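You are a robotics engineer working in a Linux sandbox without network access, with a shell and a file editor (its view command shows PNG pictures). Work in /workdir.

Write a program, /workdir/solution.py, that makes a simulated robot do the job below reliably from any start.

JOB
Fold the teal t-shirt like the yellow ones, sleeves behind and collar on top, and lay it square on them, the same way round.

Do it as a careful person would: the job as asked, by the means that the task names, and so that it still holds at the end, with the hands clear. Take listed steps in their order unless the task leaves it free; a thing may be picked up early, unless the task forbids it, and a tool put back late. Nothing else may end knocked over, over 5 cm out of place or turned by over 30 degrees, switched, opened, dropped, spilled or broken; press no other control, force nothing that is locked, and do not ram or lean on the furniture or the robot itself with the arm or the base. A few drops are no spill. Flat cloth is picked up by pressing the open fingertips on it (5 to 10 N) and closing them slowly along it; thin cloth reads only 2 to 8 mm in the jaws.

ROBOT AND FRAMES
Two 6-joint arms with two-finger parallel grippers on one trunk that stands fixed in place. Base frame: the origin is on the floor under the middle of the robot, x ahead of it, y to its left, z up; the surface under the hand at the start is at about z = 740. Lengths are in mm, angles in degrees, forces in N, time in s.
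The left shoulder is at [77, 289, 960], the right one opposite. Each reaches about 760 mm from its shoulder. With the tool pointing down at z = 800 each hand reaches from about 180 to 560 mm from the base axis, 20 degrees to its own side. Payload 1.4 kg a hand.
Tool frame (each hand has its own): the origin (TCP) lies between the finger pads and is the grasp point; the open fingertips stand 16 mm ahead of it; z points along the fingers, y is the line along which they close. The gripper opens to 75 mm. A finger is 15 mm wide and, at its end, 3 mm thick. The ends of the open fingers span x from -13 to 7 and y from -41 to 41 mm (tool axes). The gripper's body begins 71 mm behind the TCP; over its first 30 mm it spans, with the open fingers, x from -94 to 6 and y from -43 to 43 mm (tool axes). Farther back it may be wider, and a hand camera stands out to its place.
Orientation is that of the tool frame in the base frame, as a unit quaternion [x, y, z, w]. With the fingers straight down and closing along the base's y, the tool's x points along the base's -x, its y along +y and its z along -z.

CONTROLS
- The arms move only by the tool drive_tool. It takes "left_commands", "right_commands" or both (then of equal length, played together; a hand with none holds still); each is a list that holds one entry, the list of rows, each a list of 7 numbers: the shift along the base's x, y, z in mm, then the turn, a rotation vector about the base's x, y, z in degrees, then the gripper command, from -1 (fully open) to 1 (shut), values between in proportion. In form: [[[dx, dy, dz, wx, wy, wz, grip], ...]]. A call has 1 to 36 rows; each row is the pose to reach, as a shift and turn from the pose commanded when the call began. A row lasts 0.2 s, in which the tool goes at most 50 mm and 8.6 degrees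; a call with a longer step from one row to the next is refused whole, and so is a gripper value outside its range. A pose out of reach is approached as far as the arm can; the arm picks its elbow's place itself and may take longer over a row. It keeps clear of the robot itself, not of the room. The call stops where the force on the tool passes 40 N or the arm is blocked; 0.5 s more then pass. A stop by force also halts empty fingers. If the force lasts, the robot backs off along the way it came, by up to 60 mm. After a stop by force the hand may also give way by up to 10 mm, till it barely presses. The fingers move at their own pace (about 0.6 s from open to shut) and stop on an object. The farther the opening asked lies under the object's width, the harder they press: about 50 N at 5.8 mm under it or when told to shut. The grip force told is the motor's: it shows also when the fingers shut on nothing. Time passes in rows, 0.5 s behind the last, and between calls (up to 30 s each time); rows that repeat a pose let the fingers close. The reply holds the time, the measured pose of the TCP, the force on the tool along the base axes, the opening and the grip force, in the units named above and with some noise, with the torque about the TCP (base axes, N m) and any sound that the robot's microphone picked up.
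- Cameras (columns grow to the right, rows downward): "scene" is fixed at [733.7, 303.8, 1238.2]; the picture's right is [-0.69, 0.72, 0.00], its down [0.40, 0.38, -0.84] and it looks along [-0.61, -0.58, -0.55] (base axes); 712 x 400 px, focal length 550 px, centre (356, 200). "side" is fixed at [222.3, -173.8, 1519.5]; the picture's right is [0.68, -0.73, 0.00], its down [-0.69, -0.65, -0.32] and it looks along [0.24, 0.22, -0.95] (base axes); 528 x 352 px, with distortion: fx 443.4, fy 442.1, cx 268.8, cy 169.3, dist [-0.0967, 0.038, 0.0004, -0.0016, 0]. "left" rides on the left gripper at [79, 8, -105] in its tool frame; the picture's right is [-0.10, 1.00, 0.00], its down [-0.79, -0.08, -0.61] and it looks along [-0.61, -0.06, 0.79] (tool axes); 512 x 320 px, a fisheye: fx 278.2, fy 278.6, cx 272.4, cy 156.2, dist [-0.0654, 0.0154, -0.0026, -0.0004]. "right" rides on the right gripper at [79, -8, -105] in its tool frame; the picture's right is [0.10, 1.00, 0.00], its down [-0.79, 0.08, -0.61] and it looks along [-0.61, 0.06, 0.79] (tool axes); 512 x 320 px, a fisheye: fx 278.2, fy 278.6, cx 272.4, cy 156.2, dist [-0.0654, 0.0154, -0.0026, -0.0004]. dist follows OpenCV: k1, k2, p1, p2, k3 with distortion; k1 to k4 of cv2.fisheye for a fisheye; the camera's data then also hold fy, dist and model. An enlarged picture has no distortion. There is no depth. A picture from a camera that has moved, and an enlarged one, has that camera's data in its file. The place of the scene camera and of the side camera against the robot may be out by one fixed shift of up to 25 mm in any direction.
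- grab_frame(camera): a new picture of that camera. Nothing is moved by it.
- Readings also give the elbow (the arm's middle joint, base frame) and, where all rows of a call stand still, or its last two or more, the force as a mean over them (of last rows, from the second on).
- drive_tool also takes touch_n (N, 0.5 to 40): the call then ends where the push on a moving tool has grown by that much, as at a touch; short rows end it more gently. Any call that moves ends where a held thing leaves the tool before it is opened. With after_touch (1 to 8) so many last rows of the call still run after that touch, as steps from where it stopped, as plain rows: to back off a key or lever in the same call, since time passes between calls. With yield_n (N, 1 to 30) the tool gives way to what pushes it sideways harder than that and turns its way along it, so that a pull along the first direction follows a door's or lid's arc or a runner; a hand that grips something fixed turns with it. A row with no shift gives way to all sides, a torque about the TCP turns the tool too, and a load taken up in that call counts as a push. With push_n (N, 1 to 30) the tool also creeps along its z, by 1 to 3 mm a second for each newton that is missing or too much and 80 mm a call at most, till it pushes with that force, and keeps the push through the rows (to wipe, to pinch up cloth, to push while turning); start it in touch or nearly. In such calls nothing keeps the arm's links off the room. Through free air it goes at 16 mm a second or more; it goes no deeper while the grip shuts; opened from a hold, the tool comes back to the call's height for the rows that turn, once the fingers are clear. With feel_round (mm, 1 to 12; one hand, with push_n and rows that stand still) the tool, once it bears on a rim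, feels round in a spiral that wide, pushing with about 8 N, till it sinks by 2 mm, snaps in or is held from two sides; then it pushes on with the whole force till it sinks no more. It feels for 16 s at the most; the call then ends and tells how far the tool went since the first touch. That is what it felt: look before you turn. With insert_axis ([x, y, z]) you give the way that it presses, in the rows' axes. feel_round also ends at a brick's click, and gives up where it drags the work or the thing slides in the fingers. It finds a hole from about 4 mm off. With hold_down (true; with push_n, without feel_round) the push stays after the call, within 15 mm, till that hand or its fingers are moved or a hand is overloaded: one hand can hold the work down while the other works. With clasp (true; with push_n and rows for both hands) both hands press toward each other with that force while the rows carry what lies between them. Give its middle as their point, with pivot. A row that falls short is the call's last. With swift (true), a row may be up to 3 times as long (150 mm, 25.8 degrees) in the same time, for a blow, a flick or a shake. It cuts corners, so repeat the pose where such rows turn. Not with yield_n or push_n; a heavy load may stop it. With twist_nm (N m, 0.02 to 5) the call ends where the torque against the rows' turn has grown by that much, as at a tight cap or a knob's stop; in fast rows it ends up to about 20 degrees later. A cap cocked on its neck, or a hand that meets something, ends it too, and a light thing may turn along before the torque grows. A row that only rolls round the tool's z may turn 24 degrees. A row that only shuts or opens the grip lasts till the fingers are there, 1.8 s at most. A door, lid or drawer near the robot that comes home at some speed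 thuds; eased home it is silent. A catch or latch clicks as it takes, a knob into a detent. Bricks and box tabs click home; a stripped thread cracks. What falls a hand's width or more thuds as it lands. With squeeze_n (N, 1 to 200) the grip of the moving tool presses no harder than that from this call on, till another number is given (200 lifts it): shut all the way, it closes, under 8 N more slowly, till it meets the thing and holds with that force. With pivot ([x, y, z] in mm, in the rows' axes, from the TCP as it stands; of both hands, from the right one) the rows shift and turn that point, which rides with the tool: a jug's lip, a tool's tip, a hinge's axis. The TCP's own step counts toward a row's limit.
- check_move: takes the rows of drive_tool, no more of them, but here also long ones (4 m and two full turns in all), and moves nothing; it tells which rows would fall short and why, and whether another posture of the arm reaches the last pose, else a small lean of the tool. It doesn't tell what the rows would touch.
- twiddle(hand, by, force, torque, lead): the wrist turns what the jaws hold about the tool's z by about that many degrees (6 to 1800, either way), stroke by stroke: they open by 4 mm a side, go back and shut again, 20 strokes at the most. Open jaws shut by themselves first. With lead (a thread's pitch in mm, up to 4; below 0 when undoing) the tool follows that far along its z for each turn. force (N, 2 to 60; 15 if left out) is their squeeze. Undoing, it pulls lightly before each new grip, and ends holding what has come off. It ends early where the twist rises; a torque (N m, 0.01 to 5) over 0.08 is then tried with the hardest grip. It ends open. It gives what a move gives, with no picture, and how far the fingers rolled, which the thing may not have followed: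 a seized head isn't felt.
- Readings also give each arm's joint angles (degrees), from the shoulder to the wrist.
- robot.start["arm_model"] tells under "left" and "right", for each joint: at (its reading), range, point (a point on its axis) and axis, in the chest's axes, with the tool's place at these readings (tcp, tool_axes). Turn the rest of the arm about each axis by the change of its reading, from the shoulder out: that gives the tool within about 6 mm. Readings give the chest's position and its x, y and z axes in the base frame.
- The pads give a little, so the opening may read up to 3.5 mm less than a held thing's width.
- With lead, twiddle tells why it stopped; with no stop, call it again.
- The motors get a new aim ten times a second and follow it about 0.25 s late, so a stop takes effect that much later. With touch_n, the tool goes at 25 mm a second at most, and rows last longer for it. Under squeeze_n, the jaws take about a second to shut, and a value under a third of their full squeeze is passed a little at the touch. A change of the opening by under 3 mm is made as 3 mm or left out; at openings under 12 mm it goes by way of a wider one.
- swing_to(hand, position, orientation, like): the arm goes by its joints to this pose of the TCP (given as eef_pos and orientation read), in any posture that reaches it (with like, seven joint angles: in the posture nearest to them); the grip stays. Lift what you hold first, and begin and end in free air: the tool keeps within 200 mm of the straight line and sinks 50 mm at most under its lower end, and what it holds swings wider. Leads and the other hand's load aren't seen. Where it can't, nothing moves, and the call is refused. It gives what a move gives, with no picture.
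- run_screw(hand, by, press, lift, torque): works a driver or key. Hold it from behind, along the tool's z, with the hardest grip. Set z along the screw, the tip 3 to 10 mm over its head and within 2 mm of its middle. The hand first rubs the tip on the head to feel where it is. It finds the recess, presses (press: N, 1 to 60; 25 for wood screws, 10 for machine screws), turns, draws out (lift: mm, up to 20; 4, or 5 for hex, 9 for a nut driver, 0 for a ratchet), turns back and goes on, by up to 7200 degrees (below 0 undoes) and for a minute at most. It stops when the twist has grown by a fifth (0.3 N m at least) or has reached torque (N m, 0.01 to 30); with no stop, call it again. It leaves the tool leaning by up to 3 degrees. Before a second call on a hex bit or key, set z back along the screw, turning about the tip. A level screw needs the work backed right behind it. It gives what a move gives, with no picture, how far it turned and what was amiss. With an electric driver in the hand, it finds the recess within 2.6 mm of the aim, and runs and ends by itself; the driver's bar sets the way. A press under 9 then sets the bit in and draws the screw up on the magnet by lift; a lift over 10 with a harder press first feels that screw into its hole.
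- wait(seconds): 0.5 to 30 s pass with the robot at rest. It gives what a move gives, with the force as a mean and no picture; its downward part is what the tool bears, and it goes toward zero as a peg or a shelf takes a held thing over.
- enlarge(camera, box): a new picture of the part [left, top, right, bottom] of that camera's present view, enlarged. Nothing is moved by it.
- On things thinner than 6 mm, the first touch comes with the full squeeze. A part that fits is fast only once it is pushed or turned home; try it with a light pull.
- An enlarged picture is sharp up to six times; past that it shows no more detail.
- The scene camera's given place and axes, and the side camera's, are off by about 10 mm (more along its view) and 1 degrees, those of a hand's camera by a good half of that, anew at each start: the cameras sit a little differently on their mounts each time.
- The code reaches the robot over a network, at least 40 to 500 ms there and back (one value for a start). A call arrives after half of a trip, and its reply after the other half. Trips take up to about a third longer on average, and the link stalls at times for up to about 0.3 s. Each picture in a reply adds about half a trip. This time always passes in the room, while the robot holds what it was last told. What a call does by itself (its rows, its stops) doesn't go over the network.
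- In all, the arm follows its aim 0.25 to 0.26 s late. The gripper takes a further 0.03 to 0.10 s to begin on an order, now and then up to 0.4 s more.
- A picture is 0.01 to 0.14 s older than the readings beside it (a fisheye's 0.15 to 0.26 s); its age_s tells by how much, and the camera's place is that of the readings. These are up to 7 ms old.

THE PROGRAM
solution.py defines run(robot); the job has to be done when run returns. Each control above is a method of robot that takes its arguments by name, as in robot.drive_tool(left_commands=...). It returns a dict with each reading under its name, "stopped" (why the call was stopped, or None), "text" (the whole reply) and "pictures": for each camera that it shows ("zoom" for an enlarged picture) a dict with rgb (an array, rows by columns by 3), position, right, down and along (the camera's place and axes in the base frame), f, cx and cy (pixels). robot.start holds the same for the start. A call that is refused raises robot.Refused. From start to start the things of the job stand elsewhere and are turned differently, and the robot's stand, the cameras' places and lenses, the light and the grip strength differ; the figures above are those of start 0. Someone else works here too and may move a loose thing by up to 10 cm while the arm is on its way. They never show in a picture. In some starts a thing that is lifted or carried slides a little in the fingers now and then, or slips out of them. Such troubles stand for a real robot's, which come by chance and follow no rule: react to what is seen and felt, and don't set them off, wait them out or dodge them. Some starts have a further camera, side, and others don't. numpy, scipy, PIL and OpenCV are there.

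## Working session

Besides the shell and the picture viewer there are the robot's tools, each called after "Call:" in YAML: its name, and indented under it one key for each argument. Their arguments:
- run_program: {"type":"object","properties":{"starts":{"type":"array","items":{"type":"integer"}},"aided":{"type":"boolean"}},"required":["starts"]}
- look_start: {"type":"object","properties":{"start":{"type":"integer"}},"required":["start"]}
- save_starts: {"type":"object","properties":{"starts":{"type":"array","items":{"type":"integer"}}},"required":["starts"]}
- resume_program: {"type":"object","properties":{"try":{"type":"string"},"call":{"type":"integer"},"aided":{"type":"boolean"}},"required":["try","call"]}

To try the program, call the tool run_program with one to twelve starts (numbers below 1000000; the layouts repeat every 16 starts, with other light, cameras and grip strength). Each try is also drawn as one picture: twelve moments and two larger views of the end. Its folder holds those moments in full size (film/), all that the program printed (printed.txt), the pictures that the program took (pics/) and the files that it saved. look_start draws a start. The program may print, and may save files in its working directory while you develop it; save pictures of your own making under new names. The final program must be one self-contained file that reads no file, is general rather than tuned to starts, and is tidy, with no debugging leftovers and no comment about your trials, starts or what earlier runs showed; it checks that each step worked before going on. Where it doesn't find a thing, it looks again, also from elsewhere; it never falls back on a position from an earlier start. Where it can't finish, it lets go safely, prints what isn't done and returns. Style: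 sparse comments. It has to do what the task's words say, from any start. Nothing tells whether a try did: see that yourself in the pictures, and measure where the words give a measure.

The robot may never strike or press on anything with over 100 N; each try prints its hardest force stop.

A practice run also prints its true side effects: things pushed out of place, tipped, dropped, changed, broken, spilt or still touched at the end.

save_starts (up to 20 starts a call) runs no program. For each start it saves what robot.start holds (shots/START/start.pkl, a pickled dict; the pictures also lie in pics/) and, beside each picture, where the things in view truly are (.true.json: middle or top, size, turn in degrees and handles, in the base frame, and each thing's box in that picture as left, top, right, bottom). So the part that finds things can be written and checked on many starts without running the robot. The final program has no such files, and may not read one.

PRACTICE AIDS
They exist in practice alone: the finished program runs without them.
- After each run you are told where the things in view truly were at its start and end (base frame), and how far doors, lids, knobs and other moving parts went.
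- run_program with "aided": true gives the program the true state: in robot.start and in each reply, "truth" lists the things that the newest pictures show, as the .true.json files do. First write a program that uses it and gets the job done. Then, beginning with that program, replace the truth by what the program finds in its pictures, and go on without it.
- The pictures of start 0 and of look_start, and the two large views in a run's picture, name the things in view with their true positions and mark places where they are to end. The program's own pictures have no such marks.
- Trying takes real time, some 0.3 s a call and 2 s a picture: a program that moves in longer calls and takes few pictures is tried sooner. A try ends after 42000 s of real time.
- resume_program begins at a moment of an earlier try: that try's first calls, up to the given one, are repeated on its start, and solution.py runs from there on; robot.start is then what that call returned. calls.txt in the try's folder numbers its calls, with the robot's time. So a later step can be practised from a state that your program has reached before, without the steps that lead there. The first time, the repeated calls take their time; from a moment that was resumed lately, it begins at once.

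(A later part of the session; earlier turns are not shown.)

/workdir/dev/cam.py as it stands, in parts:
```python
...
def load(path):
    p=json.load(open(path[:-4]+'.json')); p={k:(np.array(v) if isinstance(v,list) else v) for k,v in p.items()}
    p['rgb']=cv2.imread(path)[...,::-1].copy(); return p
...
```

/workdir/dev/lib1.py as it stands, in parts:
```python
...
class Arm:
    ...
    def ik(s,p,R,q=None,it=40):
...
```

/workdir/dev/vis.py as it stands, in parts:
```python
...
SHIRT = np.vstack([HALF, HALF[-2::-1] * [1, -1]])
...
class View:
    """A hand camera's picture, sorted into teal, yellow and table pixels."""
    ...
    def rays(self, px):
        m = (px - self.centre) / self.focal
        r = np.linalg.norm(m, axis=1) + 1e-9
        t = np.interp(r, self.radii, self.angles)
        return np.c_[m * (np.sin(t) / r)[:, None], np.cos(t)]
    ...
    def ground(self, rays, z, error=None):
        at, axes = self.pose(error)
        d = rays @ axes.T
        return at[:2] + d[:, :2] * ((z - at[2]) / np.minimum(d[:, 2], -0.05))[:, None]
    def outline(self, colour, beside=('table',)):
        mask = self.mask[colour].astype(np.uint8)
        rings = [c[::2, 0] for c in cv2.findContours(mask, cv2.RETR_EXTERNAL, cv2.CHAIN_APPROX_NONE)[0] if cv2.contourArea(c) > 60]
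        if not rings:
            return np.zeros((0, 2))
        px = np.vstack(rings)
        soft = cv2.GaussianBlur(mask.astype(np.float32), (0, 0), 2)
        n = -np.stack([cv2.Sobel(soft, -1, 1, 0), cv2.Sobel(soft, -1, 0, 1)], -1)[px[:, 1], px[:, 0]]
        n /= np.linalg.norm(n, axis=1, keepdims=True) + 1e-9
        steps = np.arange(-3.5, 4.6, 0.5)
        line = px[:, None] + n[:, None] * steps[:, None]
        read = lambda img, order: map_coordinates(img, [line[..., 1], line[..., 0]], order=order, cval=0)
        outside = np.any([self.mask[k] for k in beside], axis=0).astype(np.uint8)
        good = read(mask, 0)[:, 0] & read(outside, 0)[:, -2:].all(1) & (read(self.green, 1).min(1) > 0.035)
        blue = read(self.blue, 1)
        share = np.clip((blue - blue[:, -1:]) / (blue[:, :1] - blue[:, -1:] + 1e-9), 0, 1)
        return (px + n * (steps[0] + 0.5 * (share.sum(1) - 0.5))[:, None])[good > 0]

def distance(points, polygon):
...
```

Call:
run_program:
  starts: [0,2,3,4,5,6,7,10,11,13,14,15]
  aided: true

```text
start 0: the program ran to its end; ended at 86 s after 93 calls; force stops 0; side effects: none; picture: runs/009_start0/film.png
truly, at the start (base frame, mm): teal t-shirt middle [474.0, -65.0, 742.0], its own corners (two of the hem, then the upper outer ends) [[243.0, 102.0, 742.0], [243.0, -231.0, 742.0], [589.0, -317.0, 743.0], [589.0, 187.0, 743.0]], the middle of its top edge [677.0, -65.0, 742.0], 100% lying open; folded yellow t-shirt middle [394.0, -444.0, 771.0], turned -85.0 degrees; folded yellow t-shirt middle [407.0, -436.0, 750.0], turned -88.0 degrees; wooden tray middle [403.0, 375.0, 752.0], turned -90.0 degrees
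truly, at the end (base frame, mm): teal t-shirt middle [474.0, -65.0, 742.0], its own corners (two of the hem, then the upper outer ends) [[243.0, 102.0, 742.0], [243.0, -231.0, 742.0], [589.0, -317.0, 743.0], [589.0, 187.0, 743.0]], the middle of its top edge [677.0, -65.0, 742.0], 100% lying open; folded yellow t-shirt middle [394.0, -444.0, 771.0], turned -85.0 degrees; folded yellow t-shirt middle [407.0, -436.0, 750.0], turned -88.0 degrees; wooden tray middle [403.0, 375.0, 752.0], turned -90.0 degrees

start 2: the program ran to its end; ended at 93 s after 93 calls; force stops 0; side effects: none; picture: runs/009_start2/film.png
truly, at the start (base frame, mm): teal t-shirt middle [524.0, 85.0, 742.0], its own corners (two of the hem, then the upper outer ends) [[292.0, 252.0, 742.0], [293.0, -81.0, 742.0], [639.0, -167.0, 743.0], [639.0, 338.0, 743.0]], the middle of its top edge [727.0, 85.0, 742.0], 100% lying open; folded yellow t-shirt middle [411.0, -293.0, 771.0], turned -84.0 degrees; folded yellow t-shirt middle [423.0, -285.0, 750.0], turned -87.0 degrees; wooden tray middle [453.0, 525.0, 752.0], turned -90.0 degrees
truly, at the end (base frame, mm): teal t-shirt middle [524.0, 85.0, 742.0], its own corners (two of the hem, then the upper outer ends) [[292.0, 252.0, 742.0], [293.0, -81.0, 742.0], [639.0, -167.0, 743.0], [639.0, 338.0, 743.0]], the middle of its top edge [727.0, 85.0, 742.0], 100% lying open; folded yellow t-shirt middle [411.0, -293.0, 771.0], turned -84.0 degrees; folded yellow t-shirt middle [423.0, -285.0, 750.0], turned -87.0 degrees; wooden tray middle [453.0, 525.0, 752.0], turned -90.0 degrees

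start 3: the program ran to its end; ended at 87 s after 93 calls; force stops 0; side effects: none; picture: runs/009_start3/film.png
truly, at the start (base frame, mm): teal t-shirt middle [474.0, -15.0, 742.0], its own corners (two of the hem, then the upper outer ends) [[243.0, 152.0, 742.0], [243.0, -181.0, 742.0], [589.0, -267.0, 743.0], [589.0, 237.0, 743.0]], the middle of its top edge [677.0, -15.0, 742.0], 100% lying open; folded yellow t-shirt middle [341.0, -395.0, 771.0], turned -86.0 degrees; folded yellow t-shirt middle [353.0, -388.0, 750.0], turned -88.0 degrees; wooden tray middle [403.0, 425.0, 752.0], turned -90.0 degrees
truly, at the end (base frame, mm): teal t-shirt middle [474.0, -15.0, 742.0], its own corners (two of the hem, then the upper outer ends) [[243.0, 152.0, 742.0], [243.0, -181.0, 742.0], [589.0, -267.0, 743.0], [589.0, 237.0, 743.0]], the middle of its top edge [677.0, -15.0, 742.0], 100% lying open; folded yellow t-shirt middle [341.0, -395.0, 771.0], turned -86.0 degrees; folded yellow t-shirt middle [353.0, -388.0, 750.0], turned -88.0 degrees; wooden tray middle [403.0, 425.0, 752.0], turned -90.0 degrees

start 4: the program ran to its end; ended at 121 s after 93 calls; force stops 0; side effects: none; picture: runs/009_start4/film.png
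truly, at the start (base frame, mm): teal t-shirt middle [424.0, -15.0, 742.0], its own corners (two of the hem, then the upper outer ends) [[192.0, 152.0, 742.0], [193.0, -181.0, 742.0], [539.0, -267.0, 743.0], [539.0, 238.0, 743.0]], the middle of its top edge [627.0, -15.0, 742.0], 100% lying open; folded yellow t-shirt middle [332.0, -368.0, 771.0], turned -85.0 degrees; folded yellow t-shirt middle [344.0, -361.0, 750.0], turned -87.0 degrees; wooden tray middle [353.0, 425.0, 752.0], turned -90.0 degrees
truly, at the end (base frame, mm): teal t-shirt middle [424.0, -15.0, 742.0], its own corners (two of the hem, then the upper outer ends) [[192.0, 152.0, 742.0], [193.0, -181.0, 742.0], [539.0, -267.0, 743.0], [539.0, 238.0, 743.0]], the middle of its top edge [627.0, -15.0, 742.0], 100% lying open; folded yellow t-shirt middle [332.0, -368.0, 771.0], turned -85.0 degrees; folded yellow t-shirt middle [344.0, -361.0, 750.0], turned -87.0 degrees; wooden tray middle [353.0, 425.0, 752.0], turned -90.0 degrees

start 5: the program ran to its end; ended at 96 s after 93 calls; force stops 0; side effects: none; picture: runs/009_start5/film.png
truly, at the start (base frame, mm): teal t-shirt middle [524.0, 85.0, 742.0], its own corners (two of the hem, then the upper outer ends) [[293.0, 252.0, 742.0], [293.0, -81.0, 742.0], [639.0, -167.0, 743.0], [639.0, 337.0, 743.0]], the middle of its top edge [727.0, 85.0, 742.0], 100% lying open; wooden tray middle [453.0, 525.0, 752.0], turned -90.0 degrees; folded yellow t-shirt middle [523.0, -301.0, 771.0], turned -88.0 degrees; folded yellow t-shirt middle [533.0, -297.0, 750.0], turned -91.0 degrees
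truly, at the end (base frame, mm): teal t-shirt middle [524.0, 85.0, 742.0], its own corners (two of the hem, then the upper outer ends) [[293.0, 252.0, 742.0], [293.0, -81.0, 742.0], [639.0, -167.0, 743.0], [639.0, 337.0, 743.0]], the middle of its top edge [727.0, 85.0, 742.0], 100% lying open; folded yellow t-shirt middle [523.0, -301.0, 771.0], turned -88.0 degrees; folded yellow t-shirt middle [533.0, -297.0, 750.0], turned -91.0 degrees; wooden tray middle [453.0, 525.0, 752.0], turned -90.0 degrees

start 6: the program ran to its end; ended at 86 s after 93 calls; force stops 0; side effects: none; picture: runs/009_start6/film.png
truly, at the start (base frame, mm): teal t-shirt middle [474.0, -15.0, 742.0], its own corners (two of the hem, then the upper outer ends) [[243.0, 152.0, 742.0], [243.0, -181.0, 742.0], [589.0, -267.0, 743.0], [589.0, 237.0, 743.0]], the middle of its top edge [677.0, -15.0, 742.0], 100% lying open; folded yellow t-shirt middle [352.0, -383.0, 771.0], turned -95.0 degrees; folded yellow t-shirt middle [362.0, -385.0, 750.0], turned -97.0 degrees; wooden tray middle [403.0, 425.0, 752.0], turned -90.0 degrees
truly, at the end (base frame, mm): teal t-shirt middle [474.0, -15.0, 742.0], its own corners (two of the hem, then the upper outer ends) [[243.0, 152.0, 742.0], [243.0, -181.0, 742.0], [589.0, -267.0, 743.0], [589.0, 237.0, 743.0]], the middle of its top edge [677.0, -15.0, 742.0], 100% lying open; folded yellow t-shirt middle [352.0, -383.0, 771.0], turned -95.0 degrees; folded yellow t-shirt middle [362.0, -385.0, 750.0], turned -97.0 degrees; wooden tray middle [403.0, 425.0, 752.0], turned -90.0 degrees

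start 7: the program ran to its end; ended at 112 s after 93 calls; force stops 0; side effects: none; picture: runs/009_start7/film.png
truly, at the start (base frame, mm): teal t-shirt middle [424.0, 85.0, 742.0], its own corners (two of the hem, then the upper outer ends) [[193.0, 252.0, 742.0], [193.0, -81.0, 742.0], [539.0, -167.0, 743.0], [539.0, 337.0, 743.0]], the middle of its top edge [627.0, 85.0, 742.0], 100% lying open; folded yellow t-shirt middle [306.0, -248.0, 771.0], turned -93.0 degrees; folded yellow t-shirt middle [316.0, -248.0, 750.0], turned -95.0 degrees; wooden tray middle [353.0, 525.0, 752.0], turned -90.0 degrees
truly, at the end (base frame, mm): teal t-shirt middle [424.0, 85.0, 742.0], its own corners (two of the hem, then the upper outer ends) [[193.0, 252.0, 742.0], [193.0, -81.0, 742.0], [539.0, -167.0, 743.0], [539.0, 337.0, 743.0]], the middle of its top edge [627.0, 85.0, 742.0], 100% lying open; folded yellow t-shirt middle [304.0, -253.0, 771.0], turned -92.0 degrees; folded yellow t-shirt middle [314.0, -250.0, 750.0], turned -94.0 degrees; wooden tray middle [353.0, 525.0, 752.0], turned -90.0 degrees

start 10: the program ran to its end; ended at 115 s after 93 calls; force stops 0; side effects: none; picture: runs/009_start10/film.png
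truly, at the start (base frame, mm): teal t-shirt middle [424.0, 85.0, 742.0], its own corners (two of the hem, then the upper outer ends) [[193.0, 252.0, 742.0], [193.0, -81.0, 742.0], [539.0, -167.0, 743.0], [539.0, 337.0, 743.0]], the middle of its top edge [627.0, 85.0, 742.0], 100% lying open; folded yellow t-shirt middle [322.0, -283.0, 771.0], turned -90.0 degrees; folded yellow t-shirt middle [332.0, -280.0, 750.0], turned -92.0 degrees; wooden tray middle [353.0, 525.0, 752.0], turned -90.0 degrees
truly, at the end (base frame, mm): teal t-shirt middle [424.0, 85.0, 742.0], its own corners (two of the hem, then the upper outer ends) [[193.0, 252.0, 742.0], [193.0, -81.0, 742.0], [539.0, -167.0, 743.0], [539.0, 337.0, 743.0]], the middle of its top edge [627.0, 85.0, 742.0], 100% lying open; folded yellow t-shirt middle [322.0, -283.0, 771.0], turned -90.0 degrees; folded yellow t-shirt middle [332.0, -280.0, 750.0], turned -92.0 degrees; wooden tray middle [353.0, 525.0, 752.0], turned -90.0 degrees

start 11: the program ran to its end; ended at 94 s after 93 calls; force stops 0; side effects: none; picture: runs/009_start11/film.png
truly, at the start (base frame, mm): teal t-shirt middle [474.0, -65.0, 742.0], its own corners (two of the hem, then the upper outer ends) [[243.0, 102.0, 742.0], [243.0, -231.0, 742.0], [589.0, -317.0, 743.0], [589.0, 187.0, 743.0]], the middle of its top edge [677.0, -65.0, 742.0], 100% lying open; folded yellow t-shirt middle [359.0, -427.0, 771.0], turned -95.0 degrees; folded yellow t-shirt middle [369.0, -429.0, 750.0], turned -97.0 degrees; wooden tray middle [403.0, 375.0, 752.0], turned -90.0 degrees
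truly, at the end (base frame, mm): teal t-shirt middle [474.0, -65.0, 742.0], its own corners (two of the hem, then the upper outer ends) [[243.0, 102.0, 742.0], [243.0, -231.0, 742.0], [589.0, -317.0, 743.0], [589.0, 187.0, 743.0]], the middle of its top edge [677.0, -65.0, 742.0], 100% lying open; folded yellow t-shirt middle [359.0, -427.0, 771.0], turned -95.0 degrees; folded yellow t-shirt middle [369.0, -429.0, 750.0], turned -97.0 degrees; wooden tray middle [403.0, 375.0, 752.0], turned -90.0 degrees

start 13: the program ran to its end; ended at 92 s after 93 calls; force stops 0; side effects: none; picture: runs/009_start13/film.png
truly, at the start (base frame, mm): teal t-shirt middle [474.0, 35.0, 742.0], its own corners (two of the hem, then the upper outer ends) [[242.0, 202.0, 742.0], [243.0, -131.0, 742.0], [589.0, -217.0, 743.0], [589.0, 288.0, 743.0]], the middle of its top edge [677.0, 35.0, 742.0], 100% lying open; folded yellow t-shirt middle [381.0, -324.0, 771.0], turned -79.0 degrees; folded yellow t-shirt middle [392.0, -312.0, 750.0], turned -82.0 degrees; wooden tray middle [403.0, 475.0, 752.0], turned -90.0 degrees
truly, at the end (base frame, mm): teal t-shirt middle [474.0, 35.0, 742.0], its own corners (two of the hem, then the upper outer ends) [[242.0, 202.0, 742.0], [243.0, -131.0, 742.0], [589.0, -217.0, 743.0], [589.0, 288.0, 743.0]], the middle of its top edge [677.0, 35.0, 742.0], 100% lying open; folded yellow t-shirt middle [381.0, -324.0, 771.0], turned -79.0 degrees; folded yellow t-shirt middle [392.0, -312.0, 750.0], turned -82.0 degrees; wooden tray middle [403.0, 475.0, 752.0], turned -90.0 degrees

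start 14: the program ran to its end; ended at 118 s after 93 calls; force stops 0; side effects: none; picture: runs/009_start14/film.png
truly, at the start (base frame, mm): teal t-shirt middle [474.0, -15.0, 742.0], its own corners (two of the hem, then the upper outer ends) [[243.0, 152.0, 742.0], [243.0, -181.0, 742.0], [589.0, -267.0, 743.0], [589.0, 237.0, 743.0]], the middle of its top edge [677.0, -15.0, 742.0], 100% lying open; folded yellow t-shirt middle [354.0, -378.0, 771.0], turned -93.0 degrees; folded yellow t-shirt middle [364.0, -378.0, 750.0], turned -96.0 degrees; wooden tray middle [403.0, 425.0, 752.0], turned -90.0 degrees
truly, at the end (base frame, mm): teal t-shirt middle [474.0, -15.0, 742.0], its own corners (two of the hem, then the upper outer ends) [[243.0, 152.0, 742.0], [243.0, -181.0, 742.0], [589.0, -267.0, 743.0], [589.0, 237.0, 743.0]], the middle of its top edge [677.0, -15.0, 742.0], 100% lying open; folded yellow t-shirt middle [354.0, -378.0, 771.0], turned -93.0 degrees; folded yellow t-shirt middle [364.0, -378.0, 750.0], turned -96.0 degrees; wooden tray middle [403.0, 425.0, 752.0], turned -90.0 degrees

start 15: the program ran to its end; ended at 77 s after 93 calls; force stops 0; side effects: none; picture: runs/009_start15/film.png
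truly, at the start (base frame, mm): teal t-shirt middle [474.0, 35.0, 742.0], its own corners (two of the hem, then the upper outer ends) [[242.0, 202.0, 742.0], [243.0, -131.0, 742.0], [589.0, -217.0, 743.0], [589.0, 288.0, 743.0]], the middle of its top edge [677.0, 35.0, 742.0], 100% lying open; wooden tray middle [403.0, 475.0, 752.0], turned -90.0 degrees; folded yellow t-shirt middle [356.0, -334.0, 771.0], turned -81.0 degrees; folded yellow t-shirt middle [368.0, -323.0, 750.0], turned -83.0 degrees
truly, at the end (base frame, mm): teal t-shirt middle [474.0, 35.0, 742.0], its own corners (two of the hem, then the upper outer ends) [[242.0, 202.0, 742.0], [243.0, -131.0, 742.0], [589.0, -217.0, 743.0], [589.0, 288.0, 743.0]], the middle of its top edge [677.0, 35.0, 742.0], 100% lying open; folded yellow t-shirt middle [356.0, -334.0, 771.0], turned -81.0 degrees; folded yellow t-shirt middle [368.0, -323.0, 750.0], turned -83.0 degrees; wooden tray middle [403.0, 475.0, 752.0], turned -90.0 degrees
```

```bash
cd /workdir/dev; sed -i 's/^HALF = .*/HALF = np.array([(1, 166.5), (267, 167), (252, 206), (344, 261), (351, 256), (410, 153), (444, 67), (457, 55), (447, 42), (442, 22), (441, 0)], float)/; s/RETR_EXTERNAL/RETR_EXTERNAL/' vis.py; cat > cal2.py <<'EOF'
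from vis import *
import pickle,sys
from lib1 import TIP,Arm
def loadrec(s):
    rec=pickle.load(open(f'../runs/009_start{s}/rec.pkl','rb'))
    for tag,r in rec:
        for p in r.get('pictures',{}).values(): p['rgb']=cv2.imdecode(p['rgb'],1)
    return rec
if __name__=='__main__':
  out={}
  for s in [0,2,3,4,5,6,7,10,11,13,14,15]:
    rec=loadrec(s); st=rec[0][1]
    t=[t for t in st['truth'] if 'teal' in t['name']][0]; o=np.array([t['own_corners'][1][0]-.3,t['centre'][1]])
    for cam in('left','right'):
        L=[]
        for tag,r in rec:
            if tag not in(cam,'start','t'+cam): continue
            R=Rot.from_quat(r[cam+'_orientation']); tip=np.array(r[cam+'_eef_pos'])+R.apply(TIP)
            v=View(r['pictures'][cam],tip); px=v.outline('teal')
            if len(px)<30: continue
            ry=v.rays(px[::2])
            f=lambda e:np.r_[distance(v.ground(ry,743,e)-o,SHIRT),e[:3]/4,e[3:]/10]
            e=np.zeros(6)
            for sc,lo in((10,'soft_l1'),(2,'cauchy'),(1,'cauchy')): res=least_squares(f,e,loss=lo,f_scale=sc); e=res.x
            d=f(e)[:-6]; ok=abs(d)<3
            J=np.array([(f(e+1e-3*k)-f(e))/1e-3 for k in np.eye(6)]).T[:-6][ok]
            L.append(dict(tag=tag,q=np.array(r[cam+'_joint angles'])[[0,1,3,4,5,6]],tip=tip,R=R.as_matrix(),e=e,H=J.T@J,n=ok.sum(),med=np.median(abs(d)),lever=v.lever,axes=v.axes,F=r[cam+'_contact_force']))
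        out[s,cam]=(st['arm_model'][cam],L,[(tag,r[cam+'_eef_pos'],r[cam+'_orientation'],r[cam+'_joint angles'],r[cam+'_contact_force']) for tag,r in rec if tag.startswith('touch')])
        if s in(0,10):
            print(s,cam)
            for l in L: print(l['tag'][:2],l['tip'].round(),l['q'].round(),l['n'],'%.1f'%l['med'],l['e'].round(1))
  pickle.dump(out,open('/tmp/cal.pkl','wb'))
EOF
time python3 -c "
import numpy as np; np.set_printoptions(suppress=True,linewidth=200); exec(open('cal2.py').read())"
```

```text
Traceback (most recent call last):
  File "<string>", line 2, in <module>
    import numpy as np; np.set_printoptions(suppress=True,linewidth=200); exec(open('cal2.py').read())
                                                                          ~~~~^^^^^^^^^^^^^^^^^^^^^^^^
  File "<string>", line 18, in <module>
KeyError: 'left_orientation'

real	0m0.685s
user	0m0.728s
sys	0m0.070s
```

```bash
cd /workdir/dev; python3 - <<'EOF'
from cal2 import *
rec=loadrec(0)
for tag,r in rec[:3]: print(tag,list(r.keys()))
for s in (0,2,5,10):
  st=loadrec(s)[0][1]
  for cam in('left','right'):
    R=Rot.from_quat(st[cam+'_orientation']); p=st['pictures'][cam]
    print(s,cam,R.inv().apply(np.array(p['position'])-st[cam+'_eef_pos']).round(1),R.inv().apply(p['along']).round(3),R.inv().apply(p['right']).round(3),p['f'],p['cx'],p['cy'],p['rgb'].shape)
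EOF
grep -A2 touch ../runs/009_start10/log.txt | cut -c1-140 | head -48
```

```text
start ['stopped', 't', 'left_eef_pos', 'left_orientation', 'left_contact_force', 'left_ft_torque', 'left_gripper_width', 'left_grip_force', 'left_joint angles', 'left_elbow', 'right_eef_pos', 'right_orientation', 'right_contact_force', 'right_ft_torque', 'right_gripper_width', 'right_grip_force', 'right_joint angles', 'right_elbow', 'chest position', 'chest axes', 'truth', 'pictures', 'arm_model']
left ['stopped', 'taken', 'truth', 'pictures']
right ['stopped', 'taken', 'truth', 'pictures']
0 left [  78.5    8.1 -105.3] [-0.609 -0.06   0.791] [-0.097  0.995  0.   ] 278.2 272.4 156.2 (320, 512, 3)
0 right [  79.6   -7.7 -104.4] [-0.608  0.059  0.792] [ 0.097  0.995 -0.   ] 278.2 272.4 156.2 (320, 512, 3)
2 left [  79.5    7.5 -105.1] [-0.61  -0.061  0.79 ] [-0.099  0.995  0.   ] 278.2 272.4 156.2 (320, 512, 3)
2 right [  78.4   -8.  -104.3] [-0.61   0.061  0.79 ] [ 0.098  0.995 -0.002] 278.2 272.4 156.2 (320, 512, 3)
5 left [  79.8    7.2 -105.3] [-0.609 -0.059  0.791] [-0.098  0.995 -0.001] 278.2 272.4 156.2 (320, 512, 3)
5 right [  78.2   -7.6 -104.2] [-0.609  0.059  0.791] [0.098 0.995 0.001] 278.2 272.4 156.2 (320, 512, 3)
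10 left [  79.3    8.3 -105.2] [-0.608 -0.061  0.792] [-0.097  0.995  0.002] 278.2 272.4 156.2 (320, 512, 3)
10 right [  79.2   -8.4 -104.2] [-0.609  0.059  0.791] [0.097 0.995 0.001] 278.2 272.4 156.2 (320, 512, 3)
[20] touch t=71.6 real=232  
     l tip=[290.0, 305.0, 757.0] err=[7.0, -2.0, 5.0] [-0.0, -1.0, -1.0] F=[-0.3, -0.9, 3.0] w=48.1 
     r tip=[287.0, -128.0, 758.0] err=[4.0, 2.0, 6.0] [1.0, -0.0, 0.0] F=[0.4, -0.1, 2.8] w=48.1
[21] touch t=73.3 real=236  
     l tip=[289.0, 305.0, 749.0] err=[6.0, -2.0, 5.0] [-0.0, -1.0, -1.0] F=[0.1, -0.4, 3.2] w=48.1 
     r tip=[287.0, -128.0, 750.0] err=[4.0, 2.0, 6.0] [1.0, -0.0, 0.0] F=[0.9, -0.1, 2.8] w=48.1
[22] touch t=75.0 real=240  
     l tip=[289.0, 305.0, 741.0] err=[6.0, -2.0, 5.0] [-0.0, -1.0, -1.0] F=[0.7, 0.1, 2.0] w=48.1 
     r tip=[287.0, -127.0, 743.0] err=[4.0, 3.0, 7.0] [1.0, -0.0, 1.0] F=[0.4, -0.5, 2.8] w=48.1
[23] touch t=77.8 real=248  
     l tip=[289.0, 306.0, 739.0] err=[6.0, -1.0, 11.0] [-0.0, -1.0, -1.0] F=[-0.6, -0.5, 11.2] w=48.0 
     r tip=[287.0, -127.0, 738.0] err=[4.0, 3.0, 10.0] [1.0, -0.0, 1.0] F=[0.5, -1.4, 7.3] w=48.1
[24] touch t=79.5 real=252  
     l tip=[289.0, 306.0, 738.0] err=[6.0, -1.0, 18.0] [-0.0, -1.0, -0.0] F=[-4.6, -2.0, 18.9] w=47.9 
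     r tip=[287.0, -126.0, 736.0] err=[4.0, 4.0, 16.0] [1.0, -0.0, 0.0] F=[-2.5, -2.4, 12.4] w=48.0
--
[27] touch t=88.6 real=279  
     l tip=[350.0, 305.0, 757.0] err=[7.0, -2.0, 5.0] [-0.0, -1.0, 1.0] F=[-0.7, 0.3, 2.5] w=48.1 
     r tip=[347.0, -133.0, 759.0] err=[4.0, 4.0, 7.0] [1.0, -0.0, -1.0] F=[0.3, -0.4, 3.3] w=48.1
[28] touch t=90.3 real=283  
     l tip=[349.0, 305.0, 749.0] err=[6.0, -2.0, 5.0] [-0.0, -1.0, 1.0] F=[0.9, 0.4, 3.2] w=48.1 
     r tip=[348.0, -133.0, 752.0] err=[5.0, 4.0, 8.0] [1.0, -1.0, -1.0] F=[0.3, 0.2, 2.4] w=48.1
[29] touch t=92.1 real=287  
     l tip=[348.0, 305.0, 743.0] err=[5.0, -2.0, 7.0] [-0.0, -1.0, 1.0] F=[0.9, -0.9, 2.6] w=48.1 
     r tip=[348.0, -133.0, 746.0] err=[5.0, 4.0, 10.0] [1.0, -1.0, -1.0] F=[1.1, 0.6, 5.9] w=48.0
[30] touch t=94.9 real=296  
     l tip=[348.0, 305.0, 739.0] err=[5.0, -2.0, 11.0] [-0.0, -1.0, 0.0] F=[-2.4, -0.7, 10.7] w=48.0 
     r tip=[348.0, -132.0, 745.0] err=[5.0, 5.0, 17.0] [1.0, -1.0, -1.0] F=[0.7, 0.1, 8.6] w=48.0
[31] touch t=96.5 real=300  
     l tip=[348.0, 307.0, 738.0] err=[5.0, -0.0, 18.0] [0.0, -1.0, 0.0] F=[-5.5, -1.9, 18.7] w=47.8 
     r tip=[348.0, -133.0, 743.0] err=[5.0, 4.0, 23.0] [1.0, -1.0, -1.0] F=[-1.9, -1.1, 13.3] w=47.8
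--
[34] touch t=104.2 real=323  
     l tip=[318.0, 308.0, 758.0] err=[5.0, 1.0, 6.0] [1.0, -1.0, 0.0] F=[0.1, -2.1, 2.5] w=48.1 
     r tip=[317.0, -134.0, 758.0] err=[4.0, 3.0, 6.0] [-0.0, -1.0, -0.0] F=[0.0, 1.2, 2.8] w=48.1
[35] touch t=105.9 real=326  
     l tip=[318.0, 308.0, 750.0] err=[5.0, 1.0, 6.0] [1.0, -0.0, 0.0] F=[0.3, -0.8, 4.3] w=48.1 
     r tip=[316.0, -134.0, 754.0] err=[3.0, 3.0, 10.0] [-0.0, -1.0, -0.0] F=[-0.7, 0.7, 8.8] w=48.0
[36] touch t=107.5 real=329  
     l tip=[316.0, 309.0, 743.0] err=[3.0, 2.0, 7.0] [1.0, -0.0, 0.0] F=[-1.3, -0.1, 7.1] w=48.1 
     r tip=[316.0, -134.0, 752.0] err=[3.0, 3.0, 16.0] [0.0, -1.0, -0.0] F=[-2.7, -1.3, 16.0] w=47.8
[37] touch t=110.3 real=338  
     l tip=[316.0, 308.0, 742.0] err=[3.0, 1.0, 14.0] [1.0, -0.0, 0.0] F=[-1.4, -0.2, 17.6] w=48.1 
     r tip=[316.0, -134.0, 751.0] err=[3.0, 3.0, 23.0] [0.0, -1.0, -0.0] F=[-4.2, -3.0, 23.3] w=47.6
[38] touch t=112.0 real=342  
     l tip=[316.0, 308.0, 741.0] err=[3.0, 1.0, 21.0] [0.0, -0.0, 0.0] F=[-6.0, 0.0, 26.5] w=48.2 
     r tip=[315.0, -134.0, 747.0] err=[2.0, 3.0, 27.0] [1.0, 0.0, -1.0] F=[-6.6, -5.6, 32.0] w=47.3
```

```bash
cd /workdir/dev; python3 - <<'EOF'
s=open('cal2.py').read()
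s=s.replace("""        for p in r.get('pictures',{}).values(): p['rgb']=cv2.imdecode(p['rgb'],1)
""","""        for p in r.get('pictures',{}).values(): p['rgb']=cv2.imdecode(p['rgb'],1)
    for cam,sg in(('left',1),('right',-1)):
        st=rec[0][1]; A=lambda p:np.array([p['right'],p['down'],p['along']]).T
        M=Rot.from_quat(st[cam+'_orientation']).inv()*Rot.from_matrix(A(st['pictures'][cam])); arm=Arm(st['arm_model'][cam],np.array([0,0,960.])); arm.rng=arm.rng+[-9,9]; q=arm.at
        for tag,r in rec:
            if tag in(cam,'t'+cam):
                p=r['pictures'][cam]; R=Rot.from_matrix(A(p))*M.inv(); pos=np.array(p['position'])-R.apply([79,8*sg,-105]); q=arm.ik(pos,R,q)[0]
                r[cam+'_orientation']=R.as_quat(); r[cam+'_eef_pos']=pos; r[cam+'_joint angles']=np.insert(q,2,0); r[cam+'_contact_force']=None
""")
open('cal2.py','w').write(s)
EOF
time python3 -c "
import numpy as np; np.set_printoptions(suppress=True,linewidth=200); exec(open('cal2.py').read())"
```

```text
0 left
st [311. 102. 938.] [34. 20. 88. 74. 89. 33.] 166 0.3 [ -2.5  -4.7  -0.5  -8.1 -14.8   5.4]
le [328. 116. 949.] [30. 20. 85. 76. 90. 31.] 149 0.3 [ -2.3  -4.8  -0.6  -8.7 -15.1   6.3]
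le [330. 114. 836.] [ 30.  25. 103.  51.  90.  31.] 179 0.4 [ -2.2  -4.3  -0.7  -8.4 -13.1   6.4]
le [398. 149. 953.] [ 28.  26.  74.  77.  87. -52.] 177 0.3 [-1.8 -4.9 -0.5 -2.1 -4.6  7.1]
le [402. 150. 838.] [ 29.  31.  94.  55.  89. -60.] 178 0.3 [-2.2 -4.6 -0.2 -1.7 -2.4  5.9]
le [303.  95. 848.] [ 45.  22. 106.  53.  89. -45.] 168 0.2 [-2.9 -3.8 -0.9 -5.8 -8.4  5.8]
le [446. 122. 832.] [ 20.  33.  91.  46.  68. -67.] 172 0.3 [-1.  -5.5 -0.2  1.   2.3  6. ]
le [560.  89. 827.] [ 22.  51.  63.  40.  84. -12.] 101 0.8 [  0.1  -5.4   1.4 -17.9  -1.6  17.8]
le [356. 100. 824.] [ 27.  26. 106.  49.  91.  87.] 110 0.2 [ -2.3  -5.6  -0.8  -0.2 -13.2   6. ]
le [280. 113. 893.] [ 41.  16. 103.  62.  90.  -3.] 141 0.3 [ -2.9  -4.2  -0.3  -8.  -11.3   4. ]
le [479.  58. 910.] [ 32.  18. 106.  18.  84. -62.] 111 0.3 [-1.7 -4.6 -0.4 -3.7 -1.8 17.1]
le [299.  59. 857.] [ 51.  -2. 139.  10.  91. -46.] 100 0.3 [-2.4 -3.7 -0.8 -9.5 -7.6 16.1]
le [ 421.  110. 1022.] [28. 21. 66. 72. 90. -2.] 99 0.5 [ -1.   -6.4   0.2 -19.3 -14.9  14.9]
le [337. 119. 949.] [30. 21. 83. 76. 91. 29.] 145 0.3 [ -2.1  -5.   -0.6  -7.  -13.2   6.2]
le [350. 120. 931.] [22. 26. 82. 78. 83. 51.] 139 0.4 [ -2.   -5.5  -1.   -2.6 -12.4   4.2]
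le [518.  89. 906.] [ 20.  33.  78.  40.  69. -34.] 100 0.4 [-0.6 -5.2 -0.7 -4.5 -4.9 12.9]
le [398. 148. 949.] [ 27.  27.  74.  77.  85. -52.] 179 0.3 [-2.  -4.9 -0.4 -0.5 -3.3  6.5]
le [379. 185. 897.] [ 27.  18.  99.  64.  89. -83.] 154 0.3 [-1.9 -4.9 -0.5  0.2 -2.9  7.7]
le [299. 169. 973.] [ 30.  11.  91.  79.  89. -10.] 134 0.3 [-2.2 -4.8 -0.8 -7.3 -8.8  5.3]
le [333. 155. 773.] [ 24.  30. 113.  36.  90.  23.] 130 0.3 [ -1.5  -4.   -0.8 -10.5  -8.6   6.7]
tl [337. 153. 744.] [ 24.  35. 114.  31.  89.  23.] 113 0.3 [-1.1 -4.5 -0.9 -6.4 -7.4 12.9]
tl [336. 154. 741.] [ 24.  35. 114.  30.  89.  23.] 118 0.3 [-1.  -4.5 -0.8 -6.6 -6.8 13.9]
le [395. 157. 771.] [ 29.  36. 103.  41.  90. -60.] 144 0.4 [-1.6 -3.9 -0.2 -3.6 -0.1  6.1]
tl [397. 155. 745.] [ 29.  40. 104.  36.  89. -60.] 137 0.5 [-2.  -4.8 -0.3  0.4 -2.5  5.9]
tl [397. 155. 740.] [ 29.  40. 104.  35.  90. -60.] 134 0.5 [-2.  -4.8 -0.3  0.2 -2.4  6.1]
le [364. 158. 768.] [ 20.  24. 123.  24.  67. -69.] 138 0.5 [-0.5 -4.5 -0.6 -2.9  2.7  7.1]
tl [367. 157. 742.] [ 19.  29. 125.  17.  67. -69.] 118 0.5 [-0.9 -5.6 -0.5  1.  -0.3  7.7]
tl [366. 156. 739.] [ 19.  30. 125.  17.  67. -69.] 116 0.5 [-0.9 -5.6 -0.3  2.   1.1  7.6]
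0 right
st [ 360. -216.  935.] [13. 18. 90. 72. 89. 13.] 152 0.5 [-2.4 -2.5 -4.9  5.1  0.8  3.3]
ri [ 335. -180.  948.] [20. 15. 92. 73. 89. 20.] 143 0.4 [-2.1 -2.8 -5.   4.1  2.7  2.9]
ri [ 332. -180.  834.] [ 20.  20. 111.  48.  89.  20.] 135 0.5 [-2.2 -2.7 -5.1  3.7  2.3  3.4]
ri [ 396. -213.  947.] [ 19.  20.  84.  75.  86. -61.] 185 0.3 [-1.8 -2.6 -4.7  3.6  0.9  5.7]
ri [ 401. -212.  836.] [ 21.  26. 103.  51.  89. -68.] 192 0.3 [-1.1 -2.9 -5.1  5.  -0.9  4.3]
ri [ 301. -160.  847.] [ 37.  13. 118.  50.  89. -53.] 156 0.3 [-0.9 -3.4 -4.7  3.3  2.2  5.8]
ri [ 447. -186.  832.] [ 12.  30.  96.  47.  66. -77.] 121 0.5 [-1.7 -0.4 -4.8  6.3 -2.1  1.4]
ri [ 557. -155.  826.] [ 15.  46.  73.  38.  81. -19.] 104 0.5 [-1.8 -1.6 -7.7 -6.1  4.7  9.7]
ri [ 356. -165.  825.] [ 17.  21. 113.  46.  91.  77.] 116 0.2 [-2.3 -2.5 -4.9  7.3 -0.1  1.8]
ri [ 285. -172.  897.] [ 32.   8. 111.  60.  90. -12.] 160 0.4 [-1.3 -3.6 -5.   2.8  2.6  3.9]
ri [ 481. -121.  909.] [ 23.  12. 113.  17.  78. -69.] 92 0.5 [ 0.1 -1.3 -6.5 -5.8  9.  10.1]
ri [ 300. -122.  858.] [ 41. -13. 148.  11.  85. -54.] 108 0.4 [ 0.8 -0.9 -5.2  1.4  5.3  9.6]
ri [ 416. -173. 1019.] [ 19.  14.  76.  69.  86. -11.] 101 0.5 [-1.1 -2.7 -5.8 -3.5 12.   5.1]
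ri [ 335. -182.  950.] [20. 14. 92. 73. 90. 20.] 143 0.3 [-2.1 -3.  -4.9  4.5  2.5  3.8]
ri [ 347. -184.  930.] [13. 22. 88. 77. 84. 42.] 137 0.2 [-3.1 -2.5 -4.   5.7  0.7 -0.6]
ri [ 513. -153.  902.] [ 12.  30.  84.  42.  65. -42.] 103 0.5 [-2.3 -0.6 -6.8 -9.6  7.6 10.1]
ri [ 402. -213.  956.] [ 18.  20.  82.  76.  85. -61.] 186 0.3 [-1.5 -2.3 -5.1  5.1 -0.9  6.2]
ri [ 379. -250.  897.] [ 16.  13. 106.  63.  89. -93.] 167 0.3 [-1.5 -2.7 -4.6  4.5 -1.3  7.2]
ri [ 297. -233.  971.] [ 19.   4.  99.  78.  89. -21.] 143 0.4 [-2.  -3.2 -4.7  1.9  0.5  5.2]
ri [ 335. -279.  773.] [  4.  25. 121.  33.  90.   3.] 95 0.4 [-3.1 -2.8 -4.6  3.   0.1  1.7]
tr [ 338. -279.  742.] [  4.  30. 122.  27.  90.   3.] 72 0.1 [ -2.7  -4.5  -5.6  -0.4   4.1 -10.4]
tr [ 338. -279.  740.] [  4.  31. 122.  26.  90.   3.] 68 0.1 [-2.8 -3.7 -5.1  4.1  2.4 -4.6]
ri [ 395. -288.  770.] [  9.  29. 116.  35.  90. -80.] 163 0.3 [-1.7 -2.7 -5.   5.5 -2.8  4.1]
tr [ 397. -287.  743.] [  9.  33. 117.  29.  90. -80.] 171 0.4 [-1.7 -2.8 -5.   6.3 -2.3  3.7]
tr [ 396. -287.  738.] [  9.  34. 117.  28.  90. -80.] 172 0.5 [-1.8 -2.9 -4.9  6.3 -2.   4.1]
ri [ 367. -288.  770.] [ -4.  24. 123.  35.  66. -94.] 159 0.5 [-2.5  0.  -4.1  4.5 -4.4  1.3]
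tr [ 365. -288.  742.] [ -4.  28. 125.  28.  66. -95.] 120 0.7 [-2.7 -0.3 -4.5  4.6 -2.9  0.6]
tr [ 365. -288.  741.] [ -4.  28. 125.  28.  66. -94.] 120 0.6 [-2.8 -0.4 -4.7  3.9 -3.2  1.4]
10 left
st [370. 205. 936.] [15. 21. 86. 73. 90. 15.] 147 0.5 [ 1.1  0.9 -2.4  1.5  3.1  5.6]
le [335. 192. 948.] [19. 14. 92. 74. 90. 18.] 144 0.3 [ 1.3  0.6 -2.4  1.2  3.7  5.5]
le [333. 191. 837.] [ 19.  19. 112.  48.  90.  19.] 136 0.3 [ 1.5  0.7 -2.2 -1.7  4.4  6.1]
le [398. 224. 953.] [ 17.  19.  84.  75.  86. -62.] 171 0.3 [ 0.7  1.  -2.7  7.6  3.8  3.3]
le [402. 222. 837.] [ 19.  25. 104.  51.  89. -70.] 179 0.3 [ 0.4  1.2 -2.5  9.3  4.8  2.6]
le [302. 170. 850.] [ 35.  12. 118.  50.  89. -55.] 102 0.2 [ 1.7  1.  -3.  12.   4.2  5.4]
le [449. 196. 834.] [ 10.  30.  96.  48.  66. -78.] 131 0.4 [ 0.4  0.2 -2.2  9.4  4.1 -0.8]
le [557. 164. 828.] [ 14.  45.  75.  37.  81. -20.] 103 0.5 [ 3.4  0.1 -0.  -6.4  7.9  8.1]
le [355. 174. 825.] [ 16.  20. 113.  47.  91.  75.] 132 0.3 [ 1.2  0.5 -3.2 -1.6  0.7  2. ]
le [286. 182. 898.] [ 30.   7. 112.  61.  90. -14.] 148 0.2 [ 1.3  0.3 -2.4  4.3  7.1  3.8]
le [480. 133. 910.] [ 22.  11. 114.  17.  78. -70.] 93 0.5 [ 2.9  0.7 -2.1 11.9  0.7 -1.2]
le [300. 133. 862.] [ 38. -16. 149.  13.  84. -56.] 111 0.3 [ 3.  -0.2 -2.4  9.5  4.3 -0.7]
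le [ 416.  184. 1020.] [ 17.  13.  77.  70.  85. -13.] 101 0.4 [  2.9  -0.7  -1.3 -10.9  -3.7   4.6]
le [333. 191. 948.] [19. 13. 93. 73. 89. 18.] 145 0.3 [ 1.2  0.5 -2.5  0.5  3.1  5.5]
le [348. 195. 931.] [11. 21. 89. 77. 84. 40.] 154 0.5 [ 0.6  0.3 -2.8  1.2  1.2  5.5]
le [513. 164. 903.] [ 11.  29.  85.  42.  65. -43.] 107 0.6 [ 3.5 -1.   0.2 -9.   0.8  8.7]
le [402. 219. 955.] [ 17.  20.  82.  76.  85. -62.] 148 0.3 [ 0.5  1.1 -2.4  8.2  5.1  2.7]
le [379. 260. 898.] [ 14.  12. 106.  62.  89. -95.] 158 0.3 [ 0.4  1.6 -2.8  9.9  0.1  2.1]
le [297. 242. 972.] [ 17.   4.  99.  79.  89. -23.] 157 0.2 [ 0.6  0.6 -2.6  2.4  5.   5. ]
le [288. 306. 770.] [ -1.  17. 134.  28.  90.  -2.] 121 0.2 [ 0.3  0.9 -2.9 -0.9  0.5  4.9]
tl [289. 306. 741.] [ -1.  23. 135.  21.  90.  -2.] 86 0.6 [ 14.7   2.4  -3.4  13.6  25.3 125.8]
tl [289. 306. 738.] [ -1.  23. 135.  20.  90.  -2.] 83 0.6 [ 15.1   3.   -3.6  16.4  25.8 131.9]
le [346. 306. 769.] [  7.  20. 130.  29.  89. -82.] 129 0.3 [ 0.5  1.2 -2.2  8.4  1.8  2.9]
tl [348. 306. 743.] [  7.  25. 131.  23.  89. -82.] 117 0.3 [ 0.2  1.2 -2.5  9.2  0.4  1.8]
tl [348. 307. 739.] [  8.  26. 131.  22.  90. -82.] 118 0.3 [ 0.6  1.1 -2.6  8.8 -0.4  3.7]
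le [317. 308. 773.] [ -10.   16.  135.   33.   66. -100.] 137 0.3 [-0.1  0.3 -2.5  8.5 -2.4  0.5]
tl [316. 309. 743.] [ -10.   21.  137.   26.   66. -101.] 94 0.3 [-0.1  0.1 -2.1  8.6 -4.5  0.2]
tl [316. 308. 742.] [ -10.   22.  137.   26.   66. -101.] 90 0.3 [-0.5  0.  -2.1  9.4 -3.7  1.1]
10 right
st [268. -50. 936.] [45. 18. 90. 72. 90. 44.] 190 0.2 [ -5.2   8.    1.1   3.1 -32.8   7. ]
ri [ 325. -110.  952.] [32. 19. 85. 75. 90. 32.] 139 0.3 [ -3.3   8.9   1.   -0.  -23.9   9.6]
ri [ 330. -106.  838.] [ 32.  26. 102.  51.  90.  32.] 133 0.3 [ -3.3   8.6   1.1  -1.1 -25.9   7.7]
ri [ 401. -137.  963.] [ 29.  26.  73.  77.  87. -50.] 153 0.4 [ -2.2  10.1   1.4   6.9 -25.   -1.1]
ri [ 399. -140.  836.] [ 31.  32.  93.  54.  89. -58.] 127 0.3 [ -2.9   9.7   0.3   4.8 -26.9   2.1]
ri [296. -89. 845.] [ 47.  23. 105.  53.  89. -44.] 187 0.4 [ -4.9   9.2   0.7  12.2 -37.4   4. ]
ri [ 447. -108.  834.] [ 22.  33.  91.  45.  68. -65.] 161 0.4 [ -1.   10.    1.1   3.5 -21.   -7.8]
ri [560. -80. 825.] [ 23.  52.  63.  40.  84. -11.] 65 0.4 [ -1.7   9.    1.8  -2.3 -23.9 -19.3]
ri [355. -92. 822.] [ 29.  27. 105.  49.  91.  89.] 74 0.1 [ -2.4   8.7   1.1   1.4 -24.   -3.2]
ri [285. -98. 895.] [ 43.  18. 100.  62.  91.  -1.] 96 0.1 [ -4.7   9.6   0.9  10.6 -35.5   9. ]
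ri [478. -49. 908.] [ 33.  19. 105.  18.  85. -61.] 122 0.3 [ -4.5   9.6   2.5  10.2 -25.9 -29.2]
ri [302. -45. 857.] [ 53.   1. 136.  10.  92. -44.] 143 0.1 [ -6.4   8.6   2.4  17.1 -41.5 -23.3]
ri [ 416.  -98. 1022.] [30. 22. 65. 72. 90. -1.] 121 0.4 [ -3.    9.4   2.   -2.  -25.1  -8.3]
ri [ 336. -109.  946.] [31. 23. 81. 76. 90. 31.] 140 0.2 [ -2.9   9.1   0.8   1.  -25.5   8.2]
ri [ 352. -109.  930.] [24. 27. 81. 77. 83. 52.] 99 0.2 [ -1.7   9.    1.    1.4 -17.6   9.7]
ri [514. -80. 903.] [ 21.  34.  78.  40.  70. -33.] 74 0.5 [ -2.1  10.2   1.4   0.  -17.8 -16.2]
ri [ 403. -136.  948.] [ 28.  28.  72.  77.  85. -50.] 147 0.3 [ -1.6  10.3   0.8   6.3 -26.7  -2.4]
ri [ 377. -175.  896.] [ 28.  19.  98.  64.  89. -81.] 151 0.4 [ -1.9  10.5   1.    6.8 -21.6  -2.7]
ri [ 300. -159.  970.] [31. 12. 90. 79. 89. -9.] 87 0.2 [ -2.1   9.6   0.7   3.7 -27.2   9. ]
ri [ 286. -128.  769.] [ 32.  25. 122.  32.  89.  32.] 81 0.1 [ -4.6  10.1   1.2   5.6 -34.5  26.9]
tr [ 286. -128.  742.] [ 32.  30. 123.  26.  89.  32.] 71 0.1 [ -1.9   8.8   0.8  -1.6 -23.8  -0.8]
tr [ 287. -127.  735.] [ 32.  31. 123.  25.  89.  32.] 65 0.2 [-24.3  15.3   1.5  59.4 -52.1 208.4]
ri [ 345. -136.  770.] [ 36.  31. 112.  36.  90. -53.] 135 0.5 [ -3.1   9.8   0.5   9.5 -31.2   1.5]
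tr [ 347. -134.  745.] [ 36.  35. 113.  31.  90. -53.] 117 0.5 [ -3.3   9.8   0.4   9.5 -31.4   2.2]
tr [ 348. -134.  742.] [ 36.  35. 113.  30.  90. -53.] 114 0.4 [ -3.6   9.8   0.5   8.5 -31.5   4.9]
ri [ 314. -136.  768.] [ 27.  17. 134.  16.  69. -60.] 95 0.2 [ -1.8   9.8   1.2   4.2 -23.7  -6. ]
tr [ 316. -135.  751.] [ 27.  21. 135.  11.  68. -61.] 66 0.2 [ -1.8   9.6   0.9   4.2 -23.1  -3.5]
tr [ 315. -135.  747.] [ 26.  22. 135.  11.  67. -61.] 65 0.3 [ -1.4   9.4   0.9   6.4 -23.3   1.2]
real	0m51.393s
user	0m51.398s
sys	0m0.252s
```

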